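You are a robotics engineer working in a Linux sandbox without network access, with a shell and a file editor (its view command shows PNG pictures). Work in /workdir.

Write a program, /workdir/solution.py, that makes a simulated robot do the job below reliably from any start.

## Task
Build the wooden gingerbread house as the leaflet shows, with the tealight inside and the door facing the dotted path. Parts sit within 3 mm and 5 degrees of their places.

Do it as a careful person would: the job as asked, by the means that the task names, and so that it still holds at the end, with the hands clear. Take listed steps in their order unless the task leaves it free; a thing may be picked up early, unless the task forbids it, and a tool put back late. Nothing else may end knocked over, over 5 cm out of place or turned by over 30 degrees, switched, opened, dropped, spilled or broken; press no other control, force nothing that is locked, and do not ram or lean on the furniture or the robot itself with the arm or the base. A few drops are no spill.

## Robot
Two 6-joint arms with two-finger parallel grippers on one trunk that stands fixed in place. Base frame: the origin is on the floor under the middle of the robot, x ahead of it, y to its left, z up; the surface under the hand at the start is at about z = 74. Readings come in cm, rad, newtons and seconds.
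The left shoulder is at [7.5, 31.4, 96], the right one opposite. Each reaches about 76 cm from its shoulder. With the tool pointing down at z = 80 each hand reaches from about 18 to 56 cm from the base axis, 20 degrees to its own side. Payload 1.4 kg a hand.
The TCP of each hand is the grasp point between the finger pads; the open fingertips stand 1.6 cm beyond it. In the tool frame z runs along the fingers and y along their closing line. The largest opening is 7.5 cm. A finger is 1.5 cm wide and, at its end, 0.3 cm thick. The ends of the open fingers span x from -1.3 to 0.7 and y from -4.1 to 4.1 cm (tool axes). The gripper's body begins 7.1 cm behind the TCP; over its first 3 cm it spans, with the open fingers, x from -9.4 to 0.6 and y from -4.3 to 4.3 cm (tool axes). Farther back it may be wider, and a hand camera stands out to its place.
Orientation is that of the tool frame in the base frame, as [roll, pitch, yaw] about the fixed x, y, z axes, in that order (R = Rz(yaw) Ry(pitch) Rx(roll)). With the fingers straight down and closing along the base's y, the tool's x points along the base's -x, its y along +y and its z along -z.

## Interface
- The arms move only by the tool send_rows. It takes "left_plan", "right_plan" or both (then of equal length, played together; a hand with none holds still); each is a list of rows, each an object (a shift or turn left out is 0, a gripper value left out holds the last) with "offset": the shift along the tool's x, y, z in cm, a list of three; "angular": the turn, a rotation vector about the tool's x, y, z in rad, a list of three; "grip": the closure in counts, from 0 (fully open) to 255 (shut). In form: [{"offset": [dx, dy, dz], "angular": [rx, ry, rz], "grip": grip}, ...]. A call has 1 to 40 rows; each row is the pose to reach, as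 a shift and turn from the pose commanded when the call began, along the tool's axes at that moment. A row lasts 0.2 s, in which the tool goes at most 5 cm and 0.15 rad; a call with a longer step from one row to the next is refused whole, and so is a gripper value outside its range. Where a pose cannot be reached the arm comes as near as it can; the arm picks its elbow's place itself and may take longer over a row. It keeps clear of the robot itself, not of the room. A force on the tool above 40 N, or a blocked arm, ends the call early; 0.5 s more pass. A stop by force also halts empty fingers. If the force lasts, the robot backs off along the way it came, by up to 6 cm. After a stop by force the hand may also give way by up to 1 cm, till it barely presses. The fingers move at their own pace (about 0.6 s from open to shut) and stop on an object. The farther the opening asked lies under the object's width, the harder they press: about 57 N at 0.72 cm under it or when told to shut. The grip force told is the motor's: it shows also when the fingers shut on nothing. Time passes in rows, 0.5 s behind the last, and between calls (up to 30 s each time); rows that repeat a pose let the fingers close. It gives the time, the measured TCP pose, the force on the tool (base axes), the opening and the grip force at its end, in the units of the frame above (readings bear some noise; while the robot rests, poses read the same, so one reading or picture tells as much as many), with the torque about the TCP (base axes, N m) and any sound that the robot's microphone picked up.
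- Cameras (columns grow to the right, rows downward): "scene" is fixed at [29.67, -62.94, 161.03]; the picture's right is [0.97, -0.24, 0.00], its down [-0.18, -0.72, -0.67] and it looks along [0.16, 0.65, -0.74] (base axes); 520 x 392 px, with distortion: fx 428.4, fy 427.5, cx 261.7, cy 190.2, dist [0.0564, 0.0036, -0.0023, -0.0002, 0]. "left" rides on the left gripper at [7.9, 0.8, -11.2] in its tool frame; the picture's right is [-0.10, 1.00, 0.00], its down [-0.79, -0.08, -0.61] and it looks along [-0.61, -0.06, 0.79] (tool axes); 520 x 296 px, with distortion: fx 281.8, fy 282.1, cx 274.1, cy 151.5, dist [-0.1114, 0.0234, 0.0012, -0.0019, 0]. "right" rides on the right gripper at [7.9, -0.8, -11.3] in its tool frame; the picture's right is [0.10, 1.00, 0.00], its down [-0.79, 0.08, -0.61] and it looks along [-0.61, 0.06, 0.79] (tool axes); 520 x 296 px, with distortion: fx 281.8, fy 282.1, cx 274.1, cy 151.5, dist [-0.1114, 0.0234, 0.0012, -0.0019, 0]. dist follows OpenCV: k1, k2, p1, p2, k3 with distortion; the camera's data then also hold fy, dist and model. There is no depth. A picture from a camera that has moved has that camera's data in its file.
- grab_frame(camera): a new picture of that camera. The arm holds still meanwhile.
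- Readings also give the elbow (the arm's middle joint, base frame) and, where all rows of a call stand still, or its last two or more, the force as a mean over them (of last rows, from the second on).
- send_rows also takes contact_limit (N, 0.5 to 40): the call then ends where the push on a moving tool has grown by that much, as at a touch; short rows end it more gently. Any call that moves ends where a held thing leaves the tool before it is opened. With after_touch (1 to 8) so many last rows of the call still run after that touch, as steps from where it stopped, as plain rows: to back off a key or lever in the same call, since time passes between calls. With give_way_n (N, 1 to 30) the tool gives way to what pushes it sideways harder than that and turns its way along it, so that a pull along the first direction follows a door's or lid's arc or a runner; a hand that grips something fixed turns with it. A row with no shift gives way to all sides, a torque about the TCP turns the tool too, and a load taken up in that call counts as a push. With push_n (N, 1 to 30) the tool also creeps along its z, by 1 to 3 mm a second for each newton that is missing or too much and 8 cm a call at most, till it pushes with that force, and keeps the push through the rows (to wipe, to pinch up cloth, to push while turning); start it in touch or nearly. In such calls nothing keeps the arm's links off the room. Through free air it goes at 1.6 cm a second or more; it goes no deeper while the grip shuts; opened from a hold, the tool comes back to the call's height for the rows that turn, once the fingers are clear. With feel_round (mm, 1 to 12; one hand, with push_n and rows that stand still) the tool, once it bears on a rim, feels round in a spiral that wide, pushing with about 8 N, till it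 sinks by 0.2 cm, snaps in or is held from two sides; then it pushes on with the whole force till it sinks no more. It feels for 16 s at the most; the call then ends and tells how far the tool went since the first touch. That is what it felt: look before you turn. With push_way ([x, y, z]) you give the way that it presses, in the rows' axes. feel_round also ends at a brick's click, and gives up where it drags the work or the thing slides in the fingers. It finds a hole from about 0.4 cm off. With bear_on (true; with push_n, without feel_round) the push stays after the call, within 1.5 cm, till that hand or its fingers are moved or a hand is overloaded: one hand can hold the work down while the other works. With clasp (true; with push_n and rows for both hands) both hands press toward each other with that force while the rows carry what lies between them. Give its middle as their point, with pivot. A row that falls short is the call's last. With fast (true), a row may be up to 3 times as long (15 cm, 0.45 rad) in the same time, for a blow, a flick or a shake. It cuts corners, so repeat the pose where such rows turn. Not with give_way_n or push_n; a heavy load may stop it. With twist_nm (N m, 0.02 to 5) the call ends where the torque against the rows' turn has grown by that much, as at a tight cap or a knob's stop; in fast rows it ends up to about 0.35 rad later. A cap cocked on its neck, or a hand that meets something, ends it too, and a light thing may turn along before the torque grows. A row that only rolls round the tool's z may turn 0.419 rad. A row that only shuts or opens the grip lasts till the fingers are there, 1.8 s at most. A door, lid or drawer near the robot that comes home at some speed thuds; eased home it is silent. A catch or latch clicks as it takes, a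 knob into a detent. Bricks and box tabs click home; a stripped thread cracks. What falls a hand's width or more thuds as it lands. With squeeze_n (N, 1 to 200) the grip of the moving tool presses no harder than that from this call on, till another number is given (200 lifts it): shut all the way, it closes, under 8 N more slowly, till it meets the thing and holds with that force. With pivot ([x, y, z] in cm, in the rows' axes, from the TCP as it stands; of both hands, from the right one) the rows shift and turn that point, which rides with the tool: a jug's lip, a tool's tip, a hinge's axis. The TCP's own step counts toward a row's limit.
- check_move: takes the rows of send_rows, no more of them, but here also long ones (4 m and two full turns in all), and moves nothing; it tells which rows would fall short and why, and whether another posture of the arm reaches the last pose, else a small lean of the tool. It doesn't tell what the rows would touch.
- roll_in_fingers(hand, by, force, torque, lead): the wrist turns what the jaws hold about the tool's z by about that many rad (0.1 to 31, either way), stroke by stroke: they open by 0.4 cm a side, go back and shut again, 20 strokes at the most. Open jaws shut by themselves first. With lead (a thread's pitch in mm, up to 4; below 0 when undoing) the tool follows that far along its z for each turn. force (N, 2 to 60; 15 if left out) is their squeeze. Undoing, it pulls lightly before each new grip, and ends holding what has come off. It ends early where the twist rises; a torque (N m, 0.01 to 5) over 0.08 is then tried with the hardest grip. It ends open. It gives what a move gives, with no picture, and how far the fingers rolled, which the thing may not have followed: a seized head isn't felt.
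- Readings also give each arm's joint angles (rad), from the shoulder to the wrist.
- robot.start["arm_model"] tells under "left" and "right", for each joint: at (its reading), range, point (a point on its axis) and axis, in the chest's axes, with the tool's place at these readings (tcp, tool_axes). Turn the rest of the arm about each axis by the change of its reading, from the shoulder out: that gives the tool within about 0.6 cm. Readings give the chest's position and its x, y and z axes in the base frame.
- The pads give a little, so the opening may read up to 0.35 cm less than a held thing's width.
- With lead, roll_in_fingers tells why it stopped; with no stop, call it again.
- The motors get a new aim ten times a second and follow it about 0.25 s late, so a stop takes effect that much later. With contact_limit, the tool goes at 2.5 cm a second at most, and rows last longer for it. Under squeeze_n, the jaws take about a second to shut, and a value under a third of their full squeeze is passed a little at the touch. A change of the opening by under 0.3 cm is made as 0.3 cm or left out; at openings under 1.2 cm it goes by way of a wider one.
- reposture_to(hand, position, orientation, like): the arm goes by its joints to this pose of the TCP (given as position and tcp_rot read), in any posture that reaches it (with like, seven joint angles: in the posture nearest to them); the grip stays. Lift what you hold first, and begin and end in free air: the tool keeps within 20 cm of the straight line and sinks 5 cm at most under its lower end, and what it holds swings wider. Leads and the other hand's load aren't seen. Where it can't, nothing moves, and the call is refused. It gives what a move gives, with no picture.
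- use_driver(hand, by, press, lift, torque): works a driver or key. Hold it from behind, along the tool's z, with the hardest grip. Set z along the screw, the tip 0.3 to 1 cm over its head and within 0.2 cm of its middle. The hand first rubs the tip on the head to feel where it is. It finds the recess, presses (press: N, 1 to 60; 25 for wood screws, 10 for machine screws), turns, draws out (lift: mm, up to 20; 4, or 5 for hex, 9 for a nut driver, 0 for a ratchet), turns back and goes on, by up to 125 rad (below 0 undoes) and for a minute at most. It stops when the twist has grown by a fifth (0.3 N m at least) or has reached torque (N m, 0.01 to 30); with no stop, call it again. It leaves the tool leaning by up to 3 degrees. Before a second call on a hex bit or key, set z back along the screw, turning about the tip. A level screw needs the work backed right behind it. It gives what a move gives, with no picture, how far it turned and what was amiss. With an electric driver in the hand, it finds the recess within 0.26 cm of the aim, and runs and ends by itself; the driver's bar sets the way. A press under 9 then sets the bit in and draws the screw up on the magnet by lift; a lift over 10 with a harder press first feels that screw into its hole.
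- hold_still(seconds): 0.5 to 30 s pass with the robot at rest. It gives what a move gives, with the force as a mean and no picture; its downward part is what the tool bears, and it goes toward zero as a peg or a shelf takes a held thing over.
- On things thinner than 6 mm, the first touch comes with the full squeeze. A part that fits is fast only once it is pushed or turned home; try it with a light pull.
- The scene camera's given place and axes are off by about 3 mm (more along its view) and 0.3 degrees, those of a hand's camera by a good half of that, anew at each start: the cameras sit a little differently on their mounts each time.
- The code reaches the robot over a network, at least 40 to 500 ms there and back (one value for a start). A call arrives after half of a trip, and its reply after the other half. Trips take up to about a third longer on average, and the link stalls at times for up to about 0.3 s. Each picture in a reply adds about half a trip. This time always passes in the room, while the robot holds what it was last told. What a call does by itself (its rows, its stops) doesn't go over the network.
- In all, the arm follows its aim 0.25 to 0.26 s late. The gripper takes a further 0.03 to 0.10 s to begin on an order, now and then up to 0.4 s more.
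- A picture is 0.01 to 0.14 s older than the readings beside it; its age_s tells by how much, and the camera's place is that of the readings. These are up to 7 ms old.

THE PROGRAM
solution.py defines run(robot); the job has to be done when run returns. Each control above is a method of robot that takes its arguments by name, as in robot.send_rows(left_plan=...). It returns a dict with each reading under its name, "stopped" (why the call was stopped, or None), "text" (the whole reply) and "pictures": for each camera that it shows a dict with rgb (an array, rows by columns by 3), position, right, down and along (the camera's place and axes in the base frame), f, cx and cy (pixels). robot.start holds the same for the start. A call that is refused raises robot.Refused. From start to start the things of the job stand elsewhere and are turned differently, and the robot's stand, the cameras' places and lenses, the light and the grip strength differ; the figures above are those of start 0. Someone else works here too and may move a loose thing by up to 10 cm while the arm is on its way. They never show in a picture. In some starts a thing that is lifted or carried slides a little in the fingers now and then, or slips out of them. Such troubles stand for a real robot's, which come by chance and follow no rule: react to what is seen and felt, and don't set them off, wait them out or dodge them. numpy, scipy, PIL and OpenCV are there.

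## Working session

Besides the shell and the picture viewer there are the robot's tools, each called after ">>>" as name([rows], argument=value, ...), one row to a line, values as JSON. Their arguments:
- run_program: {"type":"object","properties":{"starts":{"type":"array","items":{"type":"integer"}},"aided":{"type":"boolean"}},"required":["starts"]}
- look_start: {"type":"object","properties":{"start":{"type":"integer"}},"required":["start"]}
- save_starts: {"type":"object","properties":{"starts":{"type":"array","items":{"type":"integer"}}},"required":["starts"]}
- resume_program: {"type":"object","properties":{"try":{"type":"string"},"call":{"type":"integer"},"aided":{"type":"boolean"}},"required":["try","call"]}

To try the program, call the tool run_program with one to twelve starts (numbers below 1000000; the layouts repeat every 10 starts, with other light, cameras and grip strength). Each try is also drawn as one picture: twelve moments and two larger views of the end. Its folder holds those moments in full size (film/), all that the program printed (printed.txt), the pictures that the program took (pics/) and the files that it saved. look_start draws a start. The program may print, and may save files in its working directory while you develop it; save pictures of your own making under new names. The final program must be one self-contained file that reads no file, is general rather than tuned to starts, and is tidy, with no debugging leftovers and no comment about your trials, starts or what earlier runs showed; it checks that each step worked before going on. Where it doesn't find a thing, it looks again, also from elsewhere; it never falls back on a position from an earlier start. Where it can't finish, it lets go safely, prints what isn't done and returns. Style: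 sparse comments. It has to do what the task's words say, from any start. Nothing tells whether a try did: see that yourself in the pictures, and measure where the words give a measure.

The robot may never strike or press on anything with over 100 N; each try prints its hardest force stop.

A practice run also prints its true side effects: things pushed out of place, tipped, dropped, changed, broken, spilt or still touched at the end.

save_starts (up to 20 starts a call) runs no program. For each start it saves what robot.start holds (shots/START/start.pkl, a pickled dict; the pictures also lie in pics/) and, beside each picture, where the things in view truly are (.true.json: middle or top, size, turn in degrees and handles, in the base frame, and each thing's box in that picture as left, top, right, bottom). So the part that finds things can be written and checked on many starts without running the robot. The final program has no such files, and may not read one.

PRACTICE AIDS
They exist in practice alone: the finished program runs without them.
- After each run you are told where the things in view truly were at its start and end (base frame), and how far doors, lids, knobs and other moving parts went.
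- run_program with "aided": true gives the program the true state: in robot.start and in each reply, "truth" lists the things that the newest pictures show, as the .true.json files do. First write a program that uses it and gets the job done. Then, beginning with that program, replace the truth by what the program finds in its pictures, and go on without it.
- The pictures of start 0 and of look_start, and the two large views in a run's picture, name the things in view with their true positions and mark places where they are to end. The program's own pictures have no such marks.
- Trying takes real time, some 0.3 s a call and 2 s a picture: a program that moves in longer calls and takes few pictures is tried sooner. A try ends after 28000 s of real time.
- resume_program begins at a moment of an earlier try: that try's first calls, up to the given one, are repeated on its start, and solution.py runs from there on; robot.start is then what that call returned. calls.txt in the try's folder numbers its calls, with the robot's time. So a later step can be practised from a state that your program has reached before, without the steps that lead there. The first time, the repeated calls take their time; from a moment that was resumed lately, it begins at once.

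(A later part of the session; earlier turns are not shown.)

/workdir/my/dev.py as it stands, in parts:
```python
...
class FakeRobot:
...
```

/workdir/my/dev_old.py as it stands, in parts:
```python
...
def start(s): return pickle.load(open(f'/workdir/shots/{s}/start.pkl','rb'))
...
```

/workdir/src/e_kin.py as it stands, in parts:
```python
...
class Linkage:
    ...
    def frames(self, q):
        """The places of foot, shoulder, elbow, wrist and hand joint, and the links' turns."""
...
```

```bash
cd /workdir; cat src/f_arm.py src/g_plan.py
```

```text
# ---------------------------------------------------------------- moving one arm

class Trouble(Exception):
    """A step did not work."""


def eased(count):
    t = np.arange(1, count + 1) / count
    return (t * t * (3 - 2 * t) + t) / 2


def camera_pose(picture):
    R = np.transpose([picture['right'], picture['down'], picture['along']])
    return pose(Rotation.from_matrix(R).as_matrix(), picture['position'])


class Arm:
    """Moves by joint readings, leads the joints' friction, and learns where the hand truly is."""

    FRICTION = np.array([.008, .025, .014, .014, .013, .013])
    PLAY = .003
    # Errors of the readings: six joint zeros, a shift of the arm, and a passing error at the hand.
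    PASSING = np.r_[np.full(3, .08), np.full(3, .004)] ** 2

    def __init__(self, robot, side):
        self.robot, self.side, self.linkage = robot, side, Linkage(robot.start, side)
        self.drag, self.sag = self.FRICTION.copy(), np.array([0, 0, -.003, -.001, 0, 0])
        self.bias, self.doubt = np.zeros(15), np.diag(np.r_[np.full(6, .035 ** 2), np.full(3, 1.), self.PASSING])
        self.q, self.slack, self.held = None, 0, None
        self.read(robot.start)
        self.lens = Lens.of(robot.start['pictures'][side])
        self.mount = Frame(inv(self.reading) @ camera_pose(robot.start['pictures'][side]))
        self.tool = Frame(self.T)
        usual = self.slopes(self.linkage.joints(shift(*self.linkage.foot[:2]) @ shift(35, 0, 88) @ aimed()))[:3]
        gain = self.doubt @ usual.T @ np.linalg.inv(usual @ self.doubt @ usual.T + .8 ** 2 * np.eye(3))
        self.doubt -= gain @ usual @ self.doubt
        self.anchor()

    def read(self, reply):
        q = np.array(reply[self.side + '_joint angles'])[JOINTS]
        self.reading = pose(Rotation.from_euler('xyz', reply[self.side + '_tcp_rot']).as_matrix(),
                            reply[self.side + '_position'])
        if self.q is not None:
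            self.slack = np.clip(self.slack + self.q[0] - q[0], -self.PLAY, self.PLAY)
            kept = np.exp(-norm(q - self.q) / .3)
            fade = np.r_[np.ones(9), np.full(6, kept)]
            self.bias *= fade
            self.doubt = self.doubt * np.outer(fade, fade) + np.diag(np.r_[np.zeros(9), self.PASSING * (1 - kept ** 2)])
        self.q, self.width, self.reply = q, reply[self.side + '_width'], reply

    def anchor(self):
        """Sets the commanded pose, which a stop leaves unknown, to where the hand is."""
        self.aim = self.q
        T = self.linkage.tool(self.aim)
        self.read(self.robot.reposture_to(hand=self.side, position=T[:3, 3].tolist(),
                                          orientation=Rotation.from_matrix(T[:3, :3]).as_euler('xyz').tolist(),
                                          like=list(self.reply[self.side + '_joint angles'])))

    @property
    def T(self):
        return self.pose_at(self.q)

    def zeros(self):
        return self.bias[:6] + np.r_[self.slack, np.zeros(5)]

    def pose_at(self, q):
        return shift(*self.bias[6:9]) @ self.linkage.tool(q + self.zeros()) @ nudged(np.eye(4), self.bias[9:])

    def joints_for(self, T):
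        return self.linkage.joints(shift(*-self.bias[6:9]) @ T @ inv(nudged(np.eye(4), self.bias[9:]))) - self.zeros()

    def ease(self, q):
        """How far, in rad, the joints stay from their limits and the elbow from being straight."""
        low, high = self.linkage.range.T
        room = np.minimum(np.minimum(q - low, high - q).min(-1) - .05, (q[..., 2] - .5) / 2)
        return np.where(np.isnan(room), -1, room)

    def slopes(self, q):
        """How the errors of the readings shift and turn the hand, in its own axes."""
        back = np.kron(np.eye(2), self.pose_at(q)[:3, :3].T)
        return np.c_[back @ self.linkage.slopes(q + self.zeros()), back[:, :3], np.eye(6)]

    def expect(self):
        H = self.slopes(self.q)
        self.tool.T = self.T
        self.tool.loosen(H @ self.doubt @ H.T + np.diag(self.PASSING / 4))

    def learn(self):
        gain = self.doubt @ self.slopes(self.q).T @ self.tool.stiff
        self.bias += gain @ self.tool.moved()
        self.doubt -= gain @ (np.linalg.inv(self.tool.stiff) - self.tool.cover) @ gain.T

    def balls(self, q, width):
        """The hand's balls, followed by those of the arm's links."""
        hand, T = hand_balls(width, self.mount.T), self.pose_at(q)
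        places = np.moveaxis(self.linkage.frames(q + self.zeros())[0], 0, -2) + self.bias[6:9]
        blend = np.array([np.interp(np.arange(1, 4.1, .2), range(5), row) for row in np.eye(5)]).T
        centres = [hand[:, :3] @ np.swapaxes(T[..., :3, :3], -1, -2) + T[..., None, :3, 3], blend @ places]
        return np.concatenate(centres, -2), np.r_[hand[:, 3], np.full(len(blend), 4.5)]

    def send(self, aims, **row):
        path = [self.aim]
        for aim in aims:
            step = gap(*self.linkage.tool(np.array([aim, path[-1]])))
            path += list(np.linspace(path[-1], aim, int(max(norm(step[:3]) / 4.5, norm(step[3:]) / .14)) + 2)[1:])
        for first in range(1, len(path), 40):
            piece = np.array(path[first:first + 40])
            rows = [dict(offset=T[:3, 3].tolist(), angular=turn_of(T).tolist(), **row)
                    for T in inv(self.linkage.tool(self.aim)) @ self.linkage.tool(piece)]
            self.read(self.robot.send_rows(**{self.side + '_plan': rows}))
            self.aim = piece[-1]
            if self.reply['stopped'] or any('out of reach' in key for key in self.reply):
                why = self.reply['stopped'] or 'the move fell short'
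                self.anchor()
                raise Trouble(f'{self.side} arm: {why}')

    def follow(self, path, free=True):
        """Leads each joint along the path by its friction, then lets it rest in the middle of that band."""
        path = np.vstack([self.q, path])
        steps = np.diff(path, axis=0)
        way = np.sign(steps) * (abs(steps).sum(0) > .001)
        lead = self.sag + way * self.drag
        aims = path[1:] + lead
        self.send([path[0] + lead[0], *aims, aims[-1], aims[-1], path[-1] + self.sag])
        if free:
            short = np.clip(path[-1] - self.q, -.012, .012) * abs(way[-1])
            self.drag = np.clip(self.drag + .35 * short * way[-1], .4 * self.FRICTION, 1.7 * self.FRICTION)
            self.sag = np.clip(self.sag + .15 * short, -.6 * self.FRICTION, .6 * self.FRICTION)

    def travel(self, stops, pace=3.):
        """Goes by its joints through these joint readings, at so many cm a row."""
        path = [self.q]
        for q in stops:
            step = gap(self.pose_at(q), self.pose_at(path[-1]))
            count = int(max(norm(step[:3]), 30 * norm(step[3:])) / pace) + 2
            path += list(path[-1] + (q - path[-1]) * eased(count)[:, None])
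        self.follow(path[1:])

    def slide(self, goal, pace=.6, free=True):
        """Goes in a straight line."""
        T = self.T
        step = gap(goal, T)
        count = int(max(norm(step[:3]), 20 * norm(step[3:])) / pace) + 3
        path = self.joints_for(np.array([nudged(T, step * t) for t in eased(count)]))
        if self.ease(path).min() < min(-.05, self.ease(self.q) - .01):
            raise Trouble(f'{self.side} arm: too far')
        self.follow(path, free)

    def nudge(self, riding, goal, tolerance, free=True):
        """Brings a pose that rides with the hand to the goal. Each joint that moves adds some scatter,
        so only those move that are worth it; tolerance is in the goal's axes, in cm and degrees."""
        J = self.linkage.slopes(self.q + self.zeros())
        J[:3] -= skew(riding[:3, 3] - self.T[:3, 3]) @ J[3:]
        scale = np.kron(np.eye(2), goal[:3, :3].T) / np.multiply(tolerance, [1, 1, 1, DEG, DEG, DEG])[:, None]
        J, wish = scale @ J, scale @ gap(goal, riding)
        scatter = (np.array([.0014, .0016, .003, .0025, .002, .002]) * norm(J, axis=0)) ** 2
        choices = []
        for moving in np.array(list(itertools.product((0, 1), repeat=6))):
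            A = J * moving
            step = np.linalg.solve(A.T @ A + 60 * np.eye(6), A.T @ wish)
            choices.append((norm(wish - A @ step) ** 2 + 60 * step @ step + scatter @ moving, step))
        step = min(choices, key=lambda choice: choice[0])[1]
        if not step.any():
            return False
        step[0] += self.slack + self.PLAY * np.sign(step[0]) if step[0] else 0
        if self.ease(self.q + step) < min(-.06, self.ease(self.q) - .01):
            raise Trouble(f'{self.side} arm: too far')
        count = int(abs(step).max() / .008) + 4
        self.follow(np.linspace(self.q, self.q + step, count + 1)[1:], free)
        return True

    def jaws(self, width):
        self.send([self.aim] * 3, grip=int(np.clip(round(255 * (1 - width / 7.5)), 0, 255)))


# ---------------------------------------------------------------- planning grips and ways

TABLE = 74.
ROUND = ('tealight', 'chimney', 'fir', 'lamp post')
WALLS = ('side wall', 'window gable', 'door gable')
RIDGE = FLOOR + APEX + .15
# The leaflet's order: part, its place on the base, and how deep it goes down along its own z.
STEPS = [('tealight', shift(z=FLOOR), .55),
         *(('side wall', shift(side * HALF_WIDTH, 0, FLOOR) @ spin(EZ, 90), 6) for side in SIDES),
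         ('window gable', shift(0, HALF_LENGTH, FLOOR), 6), ('door gable', shift(0, -HALF_LENGTH, FLOOR), 6),
         *(('roof panel', shift(z=FLOOR + APEX) @ spin(EZ, yaw) @ spin(EY, SLOPE) @ shift(4.58), 1.1)
           for yaw in (0, 180)),
         ('ridge bar', shift(z=RIDGE), 1.55), ('chimney', shift(z=RIDGE + 1.05), 1.45),
         ('lamp post', shift(*LAMP_PEG, FLOOR), 1.25), *(('fir', shift(*at, FLOOR), 1.25) for at in FIR_PEGS)]
# Where the fingertips end on each part, and how wide it is there.
PINCH = {'tealight': (.75, 3.75), 'side wall': (3.8, .6), 'window gable': (10.7, .58), 'door gable': (10.7, .58),
         'roof panel': (.8, 1.85), 'ridge bar': (1.25, .96), 'chimney': (1.3, 2.58), 'fir': (1.2, 3.2),
         'lamp post': (.55, 2.2)}
BACK_OFF = 3.5


def opening(name):
    return PINCH[name][1] + 1.6


class Grips:
    """The ways to hold a part. Those of one family differ only by a symmetry of the part."""

    def __init__(self, name):
        low = PINCH[name][0]
        pitches, yaws, places, tips, period = range(0, 56, 5), range(0, 360, 15), [0], [0], 15
        if name == 'side wall':
            pitches, yaws, places, tips, period = range(10, 61, 5), (90, 270), (-1.5, 0, 1.5), range(-8, 9, 2), 180
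        elif name in WALLS:
            pitches, yaws, period = range(0, 76, 3), (90, 270), 180
        elif name not in ROUND:
            period = 180 if name == 'ridge bar' else 360
        options = list(itertools.product(pitches, yaws, places, tips))
        families = [(pitch, yaw % period, place) for pitch, yaw, place, tip in options]
        self.family = np.unique(families, axis=0, return_inverse=True)[1].ravel()
        held, taken, cost = [], [], []
        for pitch, yaw, place, tip in options:
            height = low + .25 * np.cos(pitch * DEG) + .4 * np.sin(pitch * DEG)
            held.append(spin(EZ, yaw - 90 * (name == 'side wall')) @ shift(place, 0, height)
                        @ aimed(0, pitch) @ shift(-.15, 0, -1.35))
            # A wall can lean a little in its slot, to meet a hand that is at the end of its reach.
            taken.append(spin(EX, tip) @ held[-1])
            cost.append(.002 * pitch + .05 * abs(place) + .04 * abs(tip))
        self.held, self.taken, self.cost = np.array(held), np.array(taken), np.array(cost)

    def pair(self, first, second):
        """The best grip of the first scores with the best of its family among the second."""
        total = np.minimum(first[:, None], second) + .1 * (first[:, None] + second) - self.cost[:, None]
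        total[(self.family[:, None] != self.family) | (np.minimum(first[:, None], second) < 0)] = -np.inf
        best = np.unravel_index(total.argmax(), total.shape)
        return total[best], self.taken[best[0]], self.held[best[1]]


def filling(solids):
    """Points all through the boxes round these solids."""
    grids = [itertools.product(*(np.linspace(a, b, int(b - a) + 2)
                                 for a, b in zip(solid.corners.min(0), solid.corners.max(0)))) for solid in solids]
    return np.array(list(itertools.chain(*grids)))


def clearances(centres, radii, bodies, enough=2.5):
    """How far each ball stays from the table and the bodies."""
    shape = centres.shape[:-1]
    centres, radii = centres.reshape(-1, 3), np.broadcast_to(radii, shape).ravel()
    room = np.minimum(centres[:, 2] - TABLE - radii, enough)

    def around(corners, points, reach):
        low, high = corners.min(0), corners.max(0)
        return (abs(points - (low + high) / 2) - (high - low) / 2).max(1) < reach

    for body in bodies:
        near = np.flatnonzero(around(body.corners(), centres, radii + enough))
        local = apply(inv(body.T), centres[near])
        for solid in body.solids if len(near) else ():
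            close = around(solid.corners, local, radii[near] + room[near])
            room[near[close]] = np.minimum(room[near[close]], solid.distance(local[close]) - radii[near[close]])
    return room.reshape(shape)


def roominess(arm, q, width, bodies):
    """Clearance as a share of what is wanted: little at the fingertips, more toward the wrist."""
    centres, radii = arm.balls(q, width)
    tips = apply(inv(arm.T), arm.balls(arm.q, width)[0]) - (0, 0, 1.6)
    wanted = np.minimum(.2 + .08 * np.hypot(tips[:, 0], tips[:, 2]), 1.6)
    return (clearances(centres, radii, bodies) / wanted).min(-1)


def grip_scores(arm, name, tools, lift, bodies):
    """Rates tool poses at a part, with the way in and the lift; below zero won't do."""
    raised = tools.copy()
    raised[:, :3, 3] += lift
    q = arm.joints_for(np.array([tools, tools @ shift(z=-BACK_OFF / 2), tools @ shift(z=-BACK_OFF), raised]))
    score = np.minimum(arm.ease(q).min(0) / .15, 1)
    fine = score >= 0
    if fine.any():
        room = roominess(arm, q[:, fine], opening(name), bodies).min(0)
        score[fine] = np.minimum(score[fine], np.minimum(room - .3, 1)) + .1 * score[fine]
        score[np.flatnonzero(fine)[room < .3]] = -1
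    return score


def apart(arm, q, other):
    """The gap between an arm at these readings and the other arm as it stands."""
    (mine, my_radii), (theirs, their_radii) = arm.balls(q, arm.width), other.balls(other.q, other.width)
    mine, my_radii = mine[..., my_radii > .9, :], my_radii[my_radii > .9]
    theirs, their_radii = theirs[their_radii > .9], their_radii[their_radii > .9]
    return (norm(mine[..., None, :] - theirs, axis=-1) - my_radii[:, None] - their_radii).min((-2, -1))
```

```bash
cd /workdir; cat my/dev.py; ls runs shots; cat shots/0/pics/*scene.true.json | head -c 5000
```

```text
import sys,pickle,json,time,glob
sys.path.insert(0,'/workdir')
for f in sorted(glob.glob('/workdir/src/*.py')): exec(compile(open(f).read(),f,'exec'))
from my.mont import mont
from my.showlog import pics
from my.geo import ortho,grid
from my.plot import panel
np.set_printoptions(precision=2,suppress=True,linewidth=170)
def campose(p): return pose(Rotation.from_matrix(np.array([p['right'],p['down'],p['along']]).T).as_matrix(),p['position'])
def truth(start,name):
    o={}
    for s in (start%10,start%10+10):
      for c in ('scene','left','right'):
        for t in json.load(open(f'/workdir/shots/{s}/pics/000_{c}.true.json'))['things']:
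            if name in t['name']: o[tuple(t['centre'])]=t
    return [shift(*t['centre'][:2],t['foot_top_z'][0])@spin(EZ,t['yaw']) for t in o.values()]
def bgr(a): return np.ascontiguousarray(np.clip(a,0,255).astype(np.uint8)[::-1,::-1,::-1])

def overlay(view,bodies,k=2,sets=None):
    c,d,o=draw(view.lens,view.T,[(b.solids,b.T) for b in bodies])
    im=cv2.resize(view.rgb,None,fx=2,fy=2,interpolation=cv2.INTER_CUBIC)
    if sets is None:
        e=(np.abs(np.diff(c,axis=0,append=0)).sum(2)>60)|(np.abs(np.diff(c,axis=1,append=0)).sum(2)>60)
        im[e]=.35*im[e]+.65*np.array([0,255,255])
    if k!=2: im=cv2.resize(im,None,fx=k/2,fy=k/2,interpolation=cv2.INTER_AREA if k<2 else cv2.INTER_LINEAR)
    im=np.ascontiguousarray(im)
    for E in sets or []:
        if E.view is view:
            for u,w,m in zip(view.pixels(E.points()),E.weight,E.misses()):
                cv2.circle(im,tuple(((u+.5)*k).astype(int).tolist()),1,(0,255,0) if w>.1 and abs(m)<1 else (255,255,0) if w>.1 else (255,0,255),-1)
    return bgr(im)
def start(s): return pickle.load(open(f'/workdir/shots/{s}/start.pkl','rb'))
_tp=pickle.load(open('/workdir/my/toolposes.pkl','rb'));_pc={}
def P_(run):
    if run not in _pc:_pc[run]=pics(run)
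    return _pc[run]
def cam_guess(run,i):
    e=P_(run)[i];h=e['h']
    if (run,i) in _tp: return _tp[run,i]['T']@_tp[run,h]
    ds=[gap(np.eye(4),np.eye(4))]
    ds=[gap(inv(P_(run)[k[1]]['T'])@v['T'],np.eye(4)) for k,v in _tp.items() if k[0]==run and not isinstance(k[1],str) and v['h']==h]
    return e['T']@nudged(np.eye(4),np.median(ds,0))@_tp[run,h]
def mkview(run,i,spread=(.7,.7,.7,1.5,1.5,1.5)): return View(P_(run)[i]['pic'],Frame(cam_guess(run,i),spread))
def orthov(view,T,plane,ur,vr,k,off=0):
    U,V,N={'xz':(0,2,1),'xy':(0,1,2),'yz':(1,2,0)}[plane]
    u=np.arange(ur[0],ur[1],1/k)+.5/k;v=np.arange(vr[1],vr[0],-1/k)-.5/k
    P=T[:3,3]+off*T[:3,N]+u[None,:,None]*T[:3,U]+v[:,None,None]*T[:3,V]
    uv=view.pixels(P).astype(np.float32)
    return grid(cv2.remap(view.rgb,uv[...,0],uv[...,1],cv2.INTER_CUBIC),ur,vr,k)

NAMES={'base':'base','holder':'holder','tealight':'tealight','side wall':'side wall','window gable':'window gable','door gable':'door gable','roof panel':'roof','ridge bar':'ridge','chimney':'chimney','fir':'fir','lamp post':'lamp'}
def truths(s):
    out=[]
    for k,n in NAMES.items():
        Ts=[];[Ts.append(T) for T in truth(s,n) if all(norm(T[:3,3]-U[:3,3])>1 for U in Ts)]
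        out+=[(k,T@shift(0,2.75) if k=='base' else T) for T in Ts]
    if not any(k=='holder' for k,T in out): out.insert(1,('holder',[T for k,T in out if k=='window gable'][0]@shift(-5.75,-2.4,-.8)))
    return out
class FakeRobot:
    class Refused(Exception): pass
    def __init__(s,n): s.start=start(n)
    def reposture_to(s,**k): return s.start
def pr(T):
    z=T[:3,2];return 'lean %2.0f az %4.0f'%(np.arccos(-z[2])/DEG,np.arctan2(z[1],z[0])/DEG)
runs:
002_start1
003_start0
004_start0
005_start1
006_start7
007_start2
007_start7
008_start1
009_start0
010_start0
011_start0

shots:
0
1
10
11
12
13
14
15
16
17
18
19
2
3
4
5
6
7
8
9
{"time_s": 0.0, "things": [{"name": "snowy house base", "centre": [57.7, 2.4, 77.8], "size": [20.0, 20.5, 7.6], "yaw": -84.0, "tilt": 0, "foot_top_z": [74.0, 81.6], "box": [259, 170, 358, 251]}, {"name": "door gable", "centre": [59.1, 37.8, 81.0], "size": [8.1, 1.2, 12.3], "yaw": -82.0, "tilt": 0, "foot_top_z": [74.8, 87.1], "box": [271, 91, 283, 131]}, {"name": "window gable", "centre": [60.6, 26.3, 81.0], "size": [8.1, 0.6, 12.3], "yaw": -82.0, "tilt": 0, "foot_top_z": [74.8, 87.1], "box": [285, 114, 300, 156]}, {"name": "side wall", "centre": [54.3, 37.2, 77.9], "size": [9.1, 0.6, 6.2], "yaw": -82.0, "tilt": 0, "foot_top_z": [74.8, 81.0], "box": [256, 103, 268, 136]}, {"name": "side wall", "centre": [55.8, 25.7, 77.9], "size": [9.1, 0.6, 6.2], "yaw": -82.0, "tilt": 0, "foot_top_z": [74.8, 81.0], "box": [270, 126, 284, 161]}, {"name": "roof panel", "centre": [51.6, -17.4, 75.2], "size": [8.2, 13.8, 2.4], "yaw": -88.0, "tilt": 0, "foot_top_z": [74.0, 76.4], "box": [273, 260, 343, 295]}, {"name": "roof panel", "centre": [51.2, -29.5, 75.2], "size": [8.2, 13.8, 2.4], "yaw": -91.0, "tilt": 0, "foot_top_z": [74.0, 76.4], "box": [295, 308, 363, 362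]}, {"name": "ridge bar", "centre": [67.7, -17.9, 75.2], "size": [2.4, 13.2, 2.5], "yaw": -12.0, "tilt": 0, "foot_top_z": [74.0, 76.5], "box": [364, 245, 388, 297]}, {"name": "chimney", "centre": [62.7, -34.8, 75.6], "size": [2.6, 2.6, 3.3], "yaw": -100.0, "tilt": 0, "foot_top_z": [74.0, 77.3], "box": [381, 334, 397, 352]}, {"name": "battery tealight", "centre": [42.5, 11.2, 75.8], "size": [3.7, 3.7, 3.6], "yaw": -110.0, "tilt": 0, "foot_top_z": [74.0, 77.6], "box": [235, 189, 249, 203]}, {"name": "wooden fir", "centre": [36.4, 19.5, 77.1], "size": [3.2, 3.2, 6.2], "yaw": -61.0, "tilt": 0, "foot_top_z": [74.0, 80.2], "box": [208, 164, 219, 183]}, {"name": "wooden fir", "centre": [44.5, 29.1, 77.1], "size": [3.2, 3.2, 6.2], "yaw": -108.0, "tilt": 0, "foot_top_z": [74.0, 80.2], "box": [230, 136, 241, 155]}, {"name": "striped lamp post", "centre": [49.1, 35.9, 77.1], "size": [2.2, 2.2, 6.2], "yaw": -84.0, "tilt": 0, "foot_top_z": [74.0, 80.2], "box": [243, 119, 250, 138]}, {"name": "slotted wall holder", "centre": [57.4, 31.8, 75.1], "size": [22.4, 8.4, 2.2], "yaw": -82.0, "tilt": 0, "foot_top_z": [74.0, 76.2], "box": [250, 111, 305, 167]}]}
```

View /workdir/start0/pics/000_scene.png

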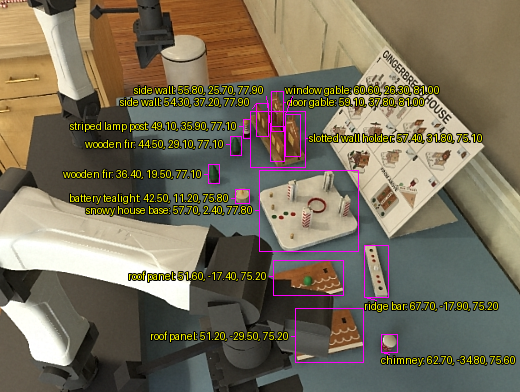

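```bash
cd /workdir; export OMP_NUM_THREADS=1 OPENBLAS_NUM_THREADS=1; cat my/mont.py my/showlog.py my/plot.py; cat my/dev_old.py | head -120; python -c "
import sys; sys.path.insert(0,'.')
from my.dev import *
ims=[start(s)['pictures']['scene']['rgb'][:,:,::-1] for s in range(12)]
rows=[np.hstack(ims[i:i+3]) for i in range(0,12,3)]
cv2.imwrite('/tmp/scenes.png',np.vstack(rows))
for s in range(20):
    p=start(s)['pictures']['scene']; print(s,np.round(p['position'],1),np.round(p['along'],2),round(p['f']),p['rgb'].shape, start(s)['left_position'], start(s)['right_position'])
"
```

```text
import sys,cv2,numpy as np
def mont(files,cols,out,scale=1,labels=None):
    ims=[cv2.imread(f) if isinstance(f,str) else f for f in files]
    ims=[cv2.resize(i,None,fx=scale,fy=scale,interpolation=cv2.INTER_CUBIC) for i in ims]
    h=max(i.shape[0] for i in ims); w=max(i.shape[1] for i in ims)
    rows=(len(ims)+cols-1)//cols
    M=np.zeros((rows*h,cols*w,3),np.uint8)
    for k,i in enumerate(ims):
        r,c=divmod(k,cols); M[r*h:r*h+i.shape[0],c*w:c*w+i.shape[1]]=i
        if labels: cv2.putText(M,str(labels[k]),(c*w+4,r*h+16),0,0.55,(0,255,255),2)
    cv2.imwrite(out,M)
if __name__=='__main__':
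    mont(sys.argv[4:],int(sys.argv[2]),sys.argv[1],float(sys.argv[3]),[f.split('/')[-1][:-4] for f in sys.argv[4:]])
import sys,pickle,cv2
sys.path.insert(0,'/workdir')
from my.mont import mont
def pics(run): return [e for e in pickle.load(open(f'/workdir/runs/{run}/log.pkl','rb')) if e['kind']=='pic']
if __name__=='__main__':
    P=pics(sys.argv[1]);idx=eval(sys.argv[4]) if len(sys.argv)>4 else range(len(P))
    idx=[i for i in idx if i<len(P)]
    mont([P[i]['pic']['rgb'][::-1,::-1,::-1].copy() for i in idx],int(sys.argv[2]),'/workdir/my/a.png',float(sys.argv[3]),[f"{i} {P[i]['tag']}" for i in idx])
    print(len(P))
import numpy as np,cv2
COL=[(200,0,0),(0,0,220),(0,150,0),(0,150,200),(180,0,180),(150,150,0),(0,0,0),(120,120,120)]
def panel(series,title='',w=480,h=320,line=True):
    im=np.full((h,w,3),255,np.uint8)
    X=np.concatenate([np.asarray(s[0],float) for s in series]);Y=np.concatenate([np.asarray(s[1],float) for s in series])
    x0,x1,y0,y1=np.nanmin(X),np.nanmax(X)+1e-9,np.nanmin(Y),np.nanmax(Y)+1e-9
    f=lambda x,y:(int(50+(x-x0)/(x1-x0)*(w-60)),int(h-22-(y-y0)/(y1-y0)*(h-44)))
    def ticks(a,b):
        s=10**np.floor(np.log10((b-a)/3));s*=[m for m in(1,2,5,10) if (b-a)/(s*m)<=8][0]
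        return np.arange(np.ceil(a/s)*s,b,s)
    for x in ticks(x0,x1):cv2.line(im,f(x,y0),f(x,y1),(225,)*3);cv2.putText(im,'%.4g'%round(x,8),(f(x,y0)[0]-12,h-6),0,.38,(0,0,0))
    for y in ticks(y0,y1):cv2.line(im,f(x0,y),f(x1,y),(225,)*3);cv2.putText(im,'%.4g'%round(y,8),(2,f(x0,y)[1]+4),0,.38,(0,0,0))
    for k,s in enumerate(series):
        P=[f(x,y) for x,y in zip(s[0],s[1]) if np.isfinite(y)]
        if line:cv2.polylines(im,[np.array(P)],False,COL[k%8],1,cv2.LINE_AA)
        for p in P:cv2.circle(im,p,2,COL[k%8],-1)
    cv2.putText(im,title,(60,14),0,.5,(0,0,0));return im
import sys,pickle,json,time
sys.path.insert(0,'/workdir')
for f in ('src/a_geom.py','src/b_render.py','my/models0.py','my/models1.py','src/d_fit.py','src/e_kin.py'): exec(compile(open('/workdir/'+f).read(),f,'exec'))
from my.mont import mont
from my.showlog import pics
from my.geo import ortho,grid
from my.plot import panel
np.set_printoptions(precision=2,suppress=True,linewidth=170)
def campose(p): return pose(Rotation.from_matrix(np.array([p['right'],p['down'],p['along']]).T).as_matrix(),p['position'])
def truth(start,name):
    o={}
    for s in (start%10,start%10+10):
      for c in ('scene','left','right'):
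        for t in json.load(open(f'/workdir/shots/{s}/pics/000_{c}.true.json'))['things']:
            if name in t['name']: o[tuple(t['centre'])]=t
    return [shift(*t['centre'][:2],t['foot_top_z'][0])@spin(EZ,t['yaw']) for t in o.values()]
def bgr(a): return np.ascontiguousarray(np.clip(a,0,255).astype(np.uint8)[::-1,::-1,::-1])

def overlay(view,bodies,k=2,sets=None):
    c,d,o=draw(view.lens,view.T,[(b.solids,b.T) for b in bodies])
    im=cv2.resize(view.rgb,None,fx=2,fy=2,interpolation=cv2.INTER_CUBIC)
    if sets is None:
        e=(np.abs(np.diff(c,axis=0,append=0)).sum(2)>60)|(np.abs(np.diff(c,axis=1,append=0)).sum(2)>60)
        im[e]=.35*im[e]+.65*np.array([0,255,255])
    if k!=2: im=cv2.resize(im,None,fx=k/2,fy=k/2,interpolation=cv2.INTER_AREA if k<2 else cv2.INTER_LINEAR)
    im=np.ascontiguousarray(im)
    for E in sets or []:
        if E.view is view:
            for u,w,m in zip(view.pixels(E.points()),E.weight,E.misses()):
                cv2.circle(im,tuple(((u+.5)*k).astype(int).tolist()),1,(0,255,0) if w>.1 and abs(m)<1 else (255,255,0) if w>.1 else (255,0,255),-1)
    return bgr(im)
def coarse(view,bodies,R=26):
    # image-shift search as a camera turn
    E=Edges(view,bodies)
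    if not len(E.owner): return 0
    best=[]
    sh=np.array(list(itertools.product(np.arange(-R,R+1,2.),repeat=2)))
    k=np.arange(len(E.owner))[:250]
    a=sampled(view.tones,E.spot[k][None]+sh[:,None]+2*E.normal[k])-sampled(view.tones,E.spot[k][None]+sh[:,None]-2*E.normal[k])
    t=E.profile[k,-3]-E.profile[k,2];t/=norm(t,axis=1)[:,None]+.1
    sc=np.clip((a*t).sum(2)/np.sqrt((a*a).sum(2)+.03),0,1)**2
    s=sh[sc.mean(1).argmax()];f=view.lens.K[0,0]
    view.chain[-1].T=view.chain[-1].T@pose(turn([s[1]/f,-s[0]/f,0]))
    return s
def soft_of(view,bodies):
    c,d,o=draw(view.lens,view.T,[(b.solids,b.T) for b in bodies])
    return cv2.GaussianBlur(cv2.transform(c,OPPONENT.T),(0,0),view.blur*2)
def refine(cases,mk,P,names,iters=3,reach=2,h=.05,sig=.3,hs={}):
    """cases: (views, bodies, bodies using mk (or (body,fn)))"""
    P=dict(P);P0=dict(P)
    def use(M,mine):
        for b in mine:
            if isinstance(b,tuple): b[0].solids=b[1](M)
            else: b.solids=M
    for it in range(iters):
        M=mk(P);H=np.eye(len(names))/sig**2;g=np.array([P[n]-P0[n] for n in names])/sig**2;rs=[];sh=[]
        Ms=[[mk({**P,n:P[n]+s*hs.get(n,h)}) for s in(-1,1)] for n in names]
        for views,bodies,mine in cases:
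            use(M,mine);S=fit(views,bodies,((reach+1,reach),(reach,)))
            sh.append(np.mean([(b[0] if isinstance(b,tuple) else b).share for b in mine]))
            frames=list(dict.fromkeys(f for item in views+bodies for f in item.chain if f.stiff is not None))
            A=[];r=[];w=[]
            for E in S:
                line=((E.spot+.5)*2-.5)[:,None]+2*PROFILE[:,None]*E.normal[:,None]
                s0=soft_of(E.view,bodies);dt=(sampled(s0,line+.5*E.normal[:,None])-sampled(s0,line-.5*E.normal[:,None]))*2
                dt-=dt.mean(1,keepdims=True);J=[]
                for n,ms in zip(names,Ms):
                    t=[]
                    for m in ms: use(m,mine);t.append(sampled(soft_of(E.view,bodies),line))
                    J.append(-((t[1]-t[0])*dt).sum((1,2))/((dt*dt).sum((1,2))+1e-6)/(2*hs.get(n,h)))
                use(M,mine)
                m=E.misses();A.append(np.c_[np.array(J).T,E.slopes(frames)]);r.append(m);w.append(E.weight/(1+(m/(.3*reach))**2))
            if not A: continue
            A=np.vstack(A);r=np.concatenate(r);w=np.concatenate(w);rs.append(np.abs(r[w>.05]))
            F=A.T@(A*w[:,None]);f=A.T@(r*w);k=len(names)
            for j,fr in enumerate(frames):
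                off=inv(fr.prior)@fr.T;s=slice(k+6*j,k+6*j+6);F[s,s]+=fr.stiff;f[s]+=fr.stiff@np.r_[off[:3,3],turn_of(off)]
            G=F[:k,k:]@np.linalg.inv(F[k:,k:]);H+=F[:k,:k]-G@F[k:,:k];g+=f[:k]-G@f[k:]
        C=np.linalg.inv(H);d=-C@g
        for n,x in zip(names,d):P[n]=float(P[n]+np.clip(x,-.25,.25))
        print('it',it,'med',np.median(np.concatenate(rs)).round(3),'share',np.mean(sh).round(2),'maxstep',np.abs(d).max().round(3))
    print(' '.join('%s=%.3f(%.0f)'%(n,P[n],1000*s) for n,s in zip(names,np.sqrt(np.diag(C)))))
    for c in cases: use(mk(P),c[2])
    return P
def mount(h):
    s=1 if h=='left' else -1
    return pose(Rotation.from_matrix([[-.0975*s,-.787,-.609],[.995,-.077*s,-.060*s],[0,-.6115,.791]]).as_matrix(),(7.88,.78*s,-11.28))
def start(s): return pickle.load(open(f'/workdir/shots/{s}/start.pkl','rb'))
def calib_mount(h,items):
    X=Frame(mount(h),[.17,.17,.17,.2,.2,.2])
    fit([View(p,X) for p in items],hand_bodies(7.5),((6,4),(2,),(2,)));return X.T
_tp=pickle.load(open('/workdir/my/toolposes.pkl','rb'));_pc={}
def P_(run):
    if run not in _pc:_pc[run]=pics(run)
    return _pc[run]
def cam_guess(run,i):
    e=P_(run)[i];h=e['h']
    if (run,i) in _tp: return _tp[run,i]['T']@_tp[run,h]
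    ds=[gap(np.eye(4),np.eye(4))]
    ds=[gap(inv(P_(run)[k[1]]['T'])@v['T'],np.eye(4)) for k,v in _tp.items() if k[0]==run and not isinstance(k[1],str) and v['h']==h]
    return e['T']@nudged(np.eye(4),np.median(ds,0))@_tp[run,h]
def mkview(run,i,spread=(.7,.7,.7,1.5,1.5,1.5)): return View(P_(run)[i]['pic'],Frame(cam_guess(run,i),spread))
def fingers(run,i,v):
    h=P_(run)[i]['h'];return [Body(b.solids,v.chain[0],Frame(inv(_tp[run,h])),*b.chain,tracked=False) for b in hand_bodies(7.5)]
def orthov(view,T,plane,ur,vr,k,off=0):
    U,V,N={'xz':(0,2,1),'xy':(0,1,2),'yz':(1,2,0)}[plane]
    u=np.arange(ur[0],ur[1],1/k)+.5/k;v=np.arange(vr[1],vr[0],-1/k)-.5/k
    P=T[:3,3]+off*T[:3,N]+u[None,:,None]*T[:3,U]+v[:,None,None]*T[:3,V]
    uv=view.pixels(P).astype(np.float32)
    return grid(cv2.remap(view.rgb,uv[...,0],uv[...,1],cv2.INTER_CUBIC),ur,vr,k)
0 [ 29.7 -62.9 161. ] [ 0.16  0.65 -0.74] 428 (392, 520, 3) [22.8, 49.8, 96.73] [29.02, -42.18, 101.04]
1 [ 25.   57.  168.7] [ 0.2  -0.54 -0.81] 447 (392, 520, 3) [22.61, 49.92, 99.62] [29.09, -41.75, 96.68]
2 [  6.5  55.4 166.6] [ 0.3  -0.46 -0.84] 350 (392, 520, 3) [22.83, 50.4, 96.74] [29.17, -41.79, 96.81]
3 [ 11.9 -74.5 192.7] [ 0.22  0.56 -0.8 ] 529 (392, 520, 3) [22.87, 49.76, 99.22] [28.91, -42.09, 96.83]
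4 [ 22.2  96.1 171.2] [ 0.2  -0.71 -0.67] 534 (392, 520, 3) [32.59, 22.24, 100.65] [29.19, -41.53, 96.61]
5 [-22.2  75.2 227.2] [ 0.37 -0.43 -0.82] 534 (392, 520, 3) [30.47, 25.1, 96.97] [26.88, -3.31, 97.12]
6 [ 26.4   2.5 185.6] [ 0.17  0.11 -0.98] 441 (392, 520, 3) [23.26, 49.38, 101.17] [31.56, -10.46, 97.07]
7 [ 23.2 -66.3 147.1] [ 0.28  0.69 -0.67] 422 (392, 520, 3) [23.39, 49.38, 96.74] [26.53, -7.34, 100.14]
8 [ 25.9 -45.  166.3] [ 0.23  0.55 -0.8 ] 424 (392, 520, 3) [27.96, 30.94, 103.22] [30.83, -37.72, 97.02]
9 [ 16.  106.3 152.2] [ 0.25 -0.81 -0.53] 534 (392, 520, 3) [36.39, 24.76, 97.02] [32.22, -9.38, 97.06]
10 [ 25.5  72.8 156.9] [ 0.22 -0.68 -0.7 ] 459 (392, 520, 3) [22.92, 49.77, 100.25] [31.85, -9.99, 97.04]
11 [ -22.7 -101.   209.9] [ 0.36  0.6  -0.71] 534 (392, 520, 3) [22.51, 49.86, 102.23] [28.95, -41.61, 96.73]
12 [ 29.8 -15.4 180. ] [ 0.14  0.13 -0.98] 348 (392, 520, 3) [31.51, 23.98, 96.9] [31.82, -9.6, 97.07]
13 [ 26.2 -54.5 162.8] [ 0.17  0.59 -0.79] 422 (392, 520, 3) [28.81, 17.2, 102.12] [29.04, -42.18, 96.78]
14 [ 23.8 104.7 160.3] [ 0.2  -0.78 -0.59] 534 (392, 520, 3) [35.71, 30.3, 96.98] [29.2, -41.51, 98.94]
15 [ 11.4  54.1 170.8] [ 0.29 -0.49 -0.82] 534 (392, 520, 3) [22.7, 49.91, 99.47] [32.08, -8.97, 97.09]
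16 [ 25.1  -6.4 184.5] [ 0.22  0.12 -0.97] 534 (392, 520, 3) [23.37, 49.44, 101.55] [31.42, -10.08, 97.14]
17 [ 29.2 -70.3 143.8] [ 0.22  0.73 -0.64] 426 (392, 520, 3) [32.59, 22.35, 96.95] [26.84, -4.47, 97.04]
18 [ 30.5 -45.1 167.4] [ 0.18  0.55 -0.81] 420 (392, 520, 3) [27.67, 28.31, 96.9] [30.78, -37.71, 97.09]
19 [ 13.6  64.7 192.7] [ 0.23 -0.51 -0.83] 534 (392, 520, 3) [30.47, 24.96, 96.94] [29.02, -41.92, 96.64]
```

View /tmp/scenes.png

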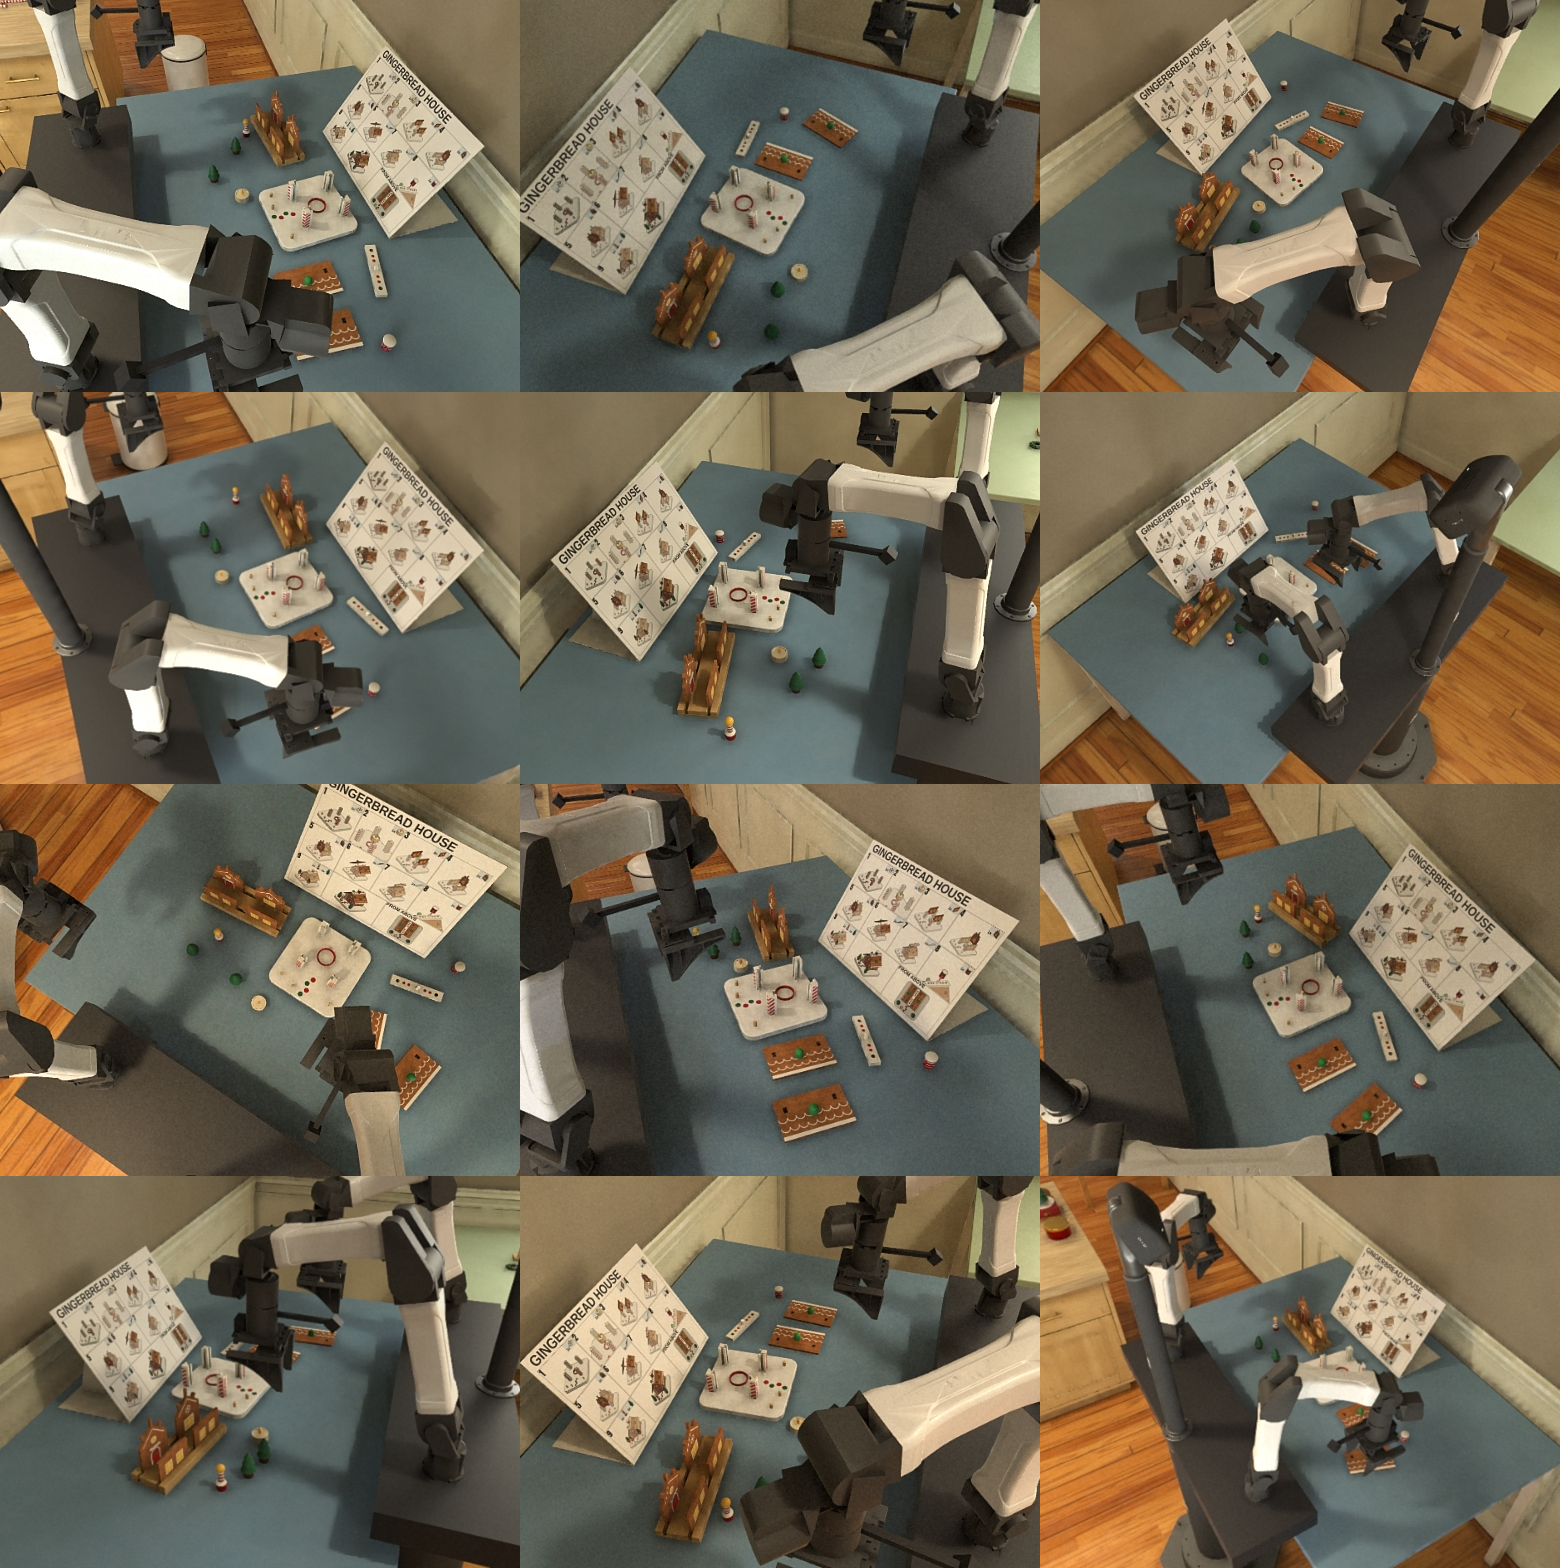

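```bash
cd /workdir; df -h . | tail -1; ls runs/011_start0 runs/007_start7 runs/007_start7/pics | head -30; head -5 runs/007_start7/calls.txt; export OMP_NUM_THREADS=1; python -c "
from my.dev import *
r=FakeRobot(0);a=Arm(r,'left')
print(a.linkage.links,a.linkage.hand,a.linkage.foot,a.linkage.range,a.linkage.sign,a.q)
print(a.linkage.frames(a.q)[0])
print({k:(v if k!='rgb' else 0) for k,v in r.start['pictures']['left'].items()})
print(r.start.keys())
"
```

```text
/dev/vda        252G  1.6G   80G   2% /
runs/007_start7:
calls.txt
film
film.png
log.pkl
pics
printed.txt
solution.py

runs/007_start7/pics:
000_left.json
000_left.png
000_right.json
000_right.png
000_scene.json
000_scene.png
008_left.json
008_left.png
010_left.json
010_left.png
012_left.json
012_left.png
015_left.json
015_left.png
018_left.json
018_left.png
022_left.json
022_left.png
024_left.json
024_left.png
1 0.9 s reposture_to
2 2.0 s reposture_to
3 5.3 s send_rows
4 8.1 s send_rows
5 11.3 s send_rows
[[ 2.    0.    4.09]
 [-0.   -0.   26.4 ]
 [24.5   0.    6.  ]
 [ 0.    0.   -7.4 ]] [ 4.4   0.   16.63] [ 6.  30.  91.9] [[-2.58  3.02]
 [-1.54  2.06]
 [ 0.03  3.05]
 [-1.54  1.54]
 [ 0.03  3.11]
 [-2.06  2.06]] [-1.  1.  1.] [-0.75  0.08  1.79  1.28  1.58 -0.74]
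[[  6.    30.    91.9 ]
 [  7.47  31.36  95.99]
 [  9.05  32.83 122.3 ]
 [ 27.52  49.93 120.66]
 [ 27.45  49.87 113.26]]
{'position': array([ 15.06,  50.48, 108.09]), 'right': array([ 0.09,  1.  , -0.  ]), 'down': array([ 0.8 , -0.07,  0.6 ]), 'along': array([ 0.6 , -0.05, -0.8 ]), 'f': 281.8, 'cx': 274.1, 'cy': 151.5, 'fy': 282.1, 'dist': array([-0.11,  0.02,  0.  , -0.  ,  0.  ]), 'model': 'radial', 'age_s': 0.112, 'rgb': 0}
dict_keys(['stopped', 'text', 'time_s', 'left_position', 'left_tcp_rot', 'left_force', 'left_torque', 'left_width', 'left_gripper_force', 'left_joint angles', 'left_elbow', 'right_position', 'right_tcp_rot', 'right_force', 'right_torque', 'right_width', 'right_gripper_force', 'right_joint angles', 'right_elbow', 'chest position', 'chest axes', 'pictures', 'arm_model'])
```

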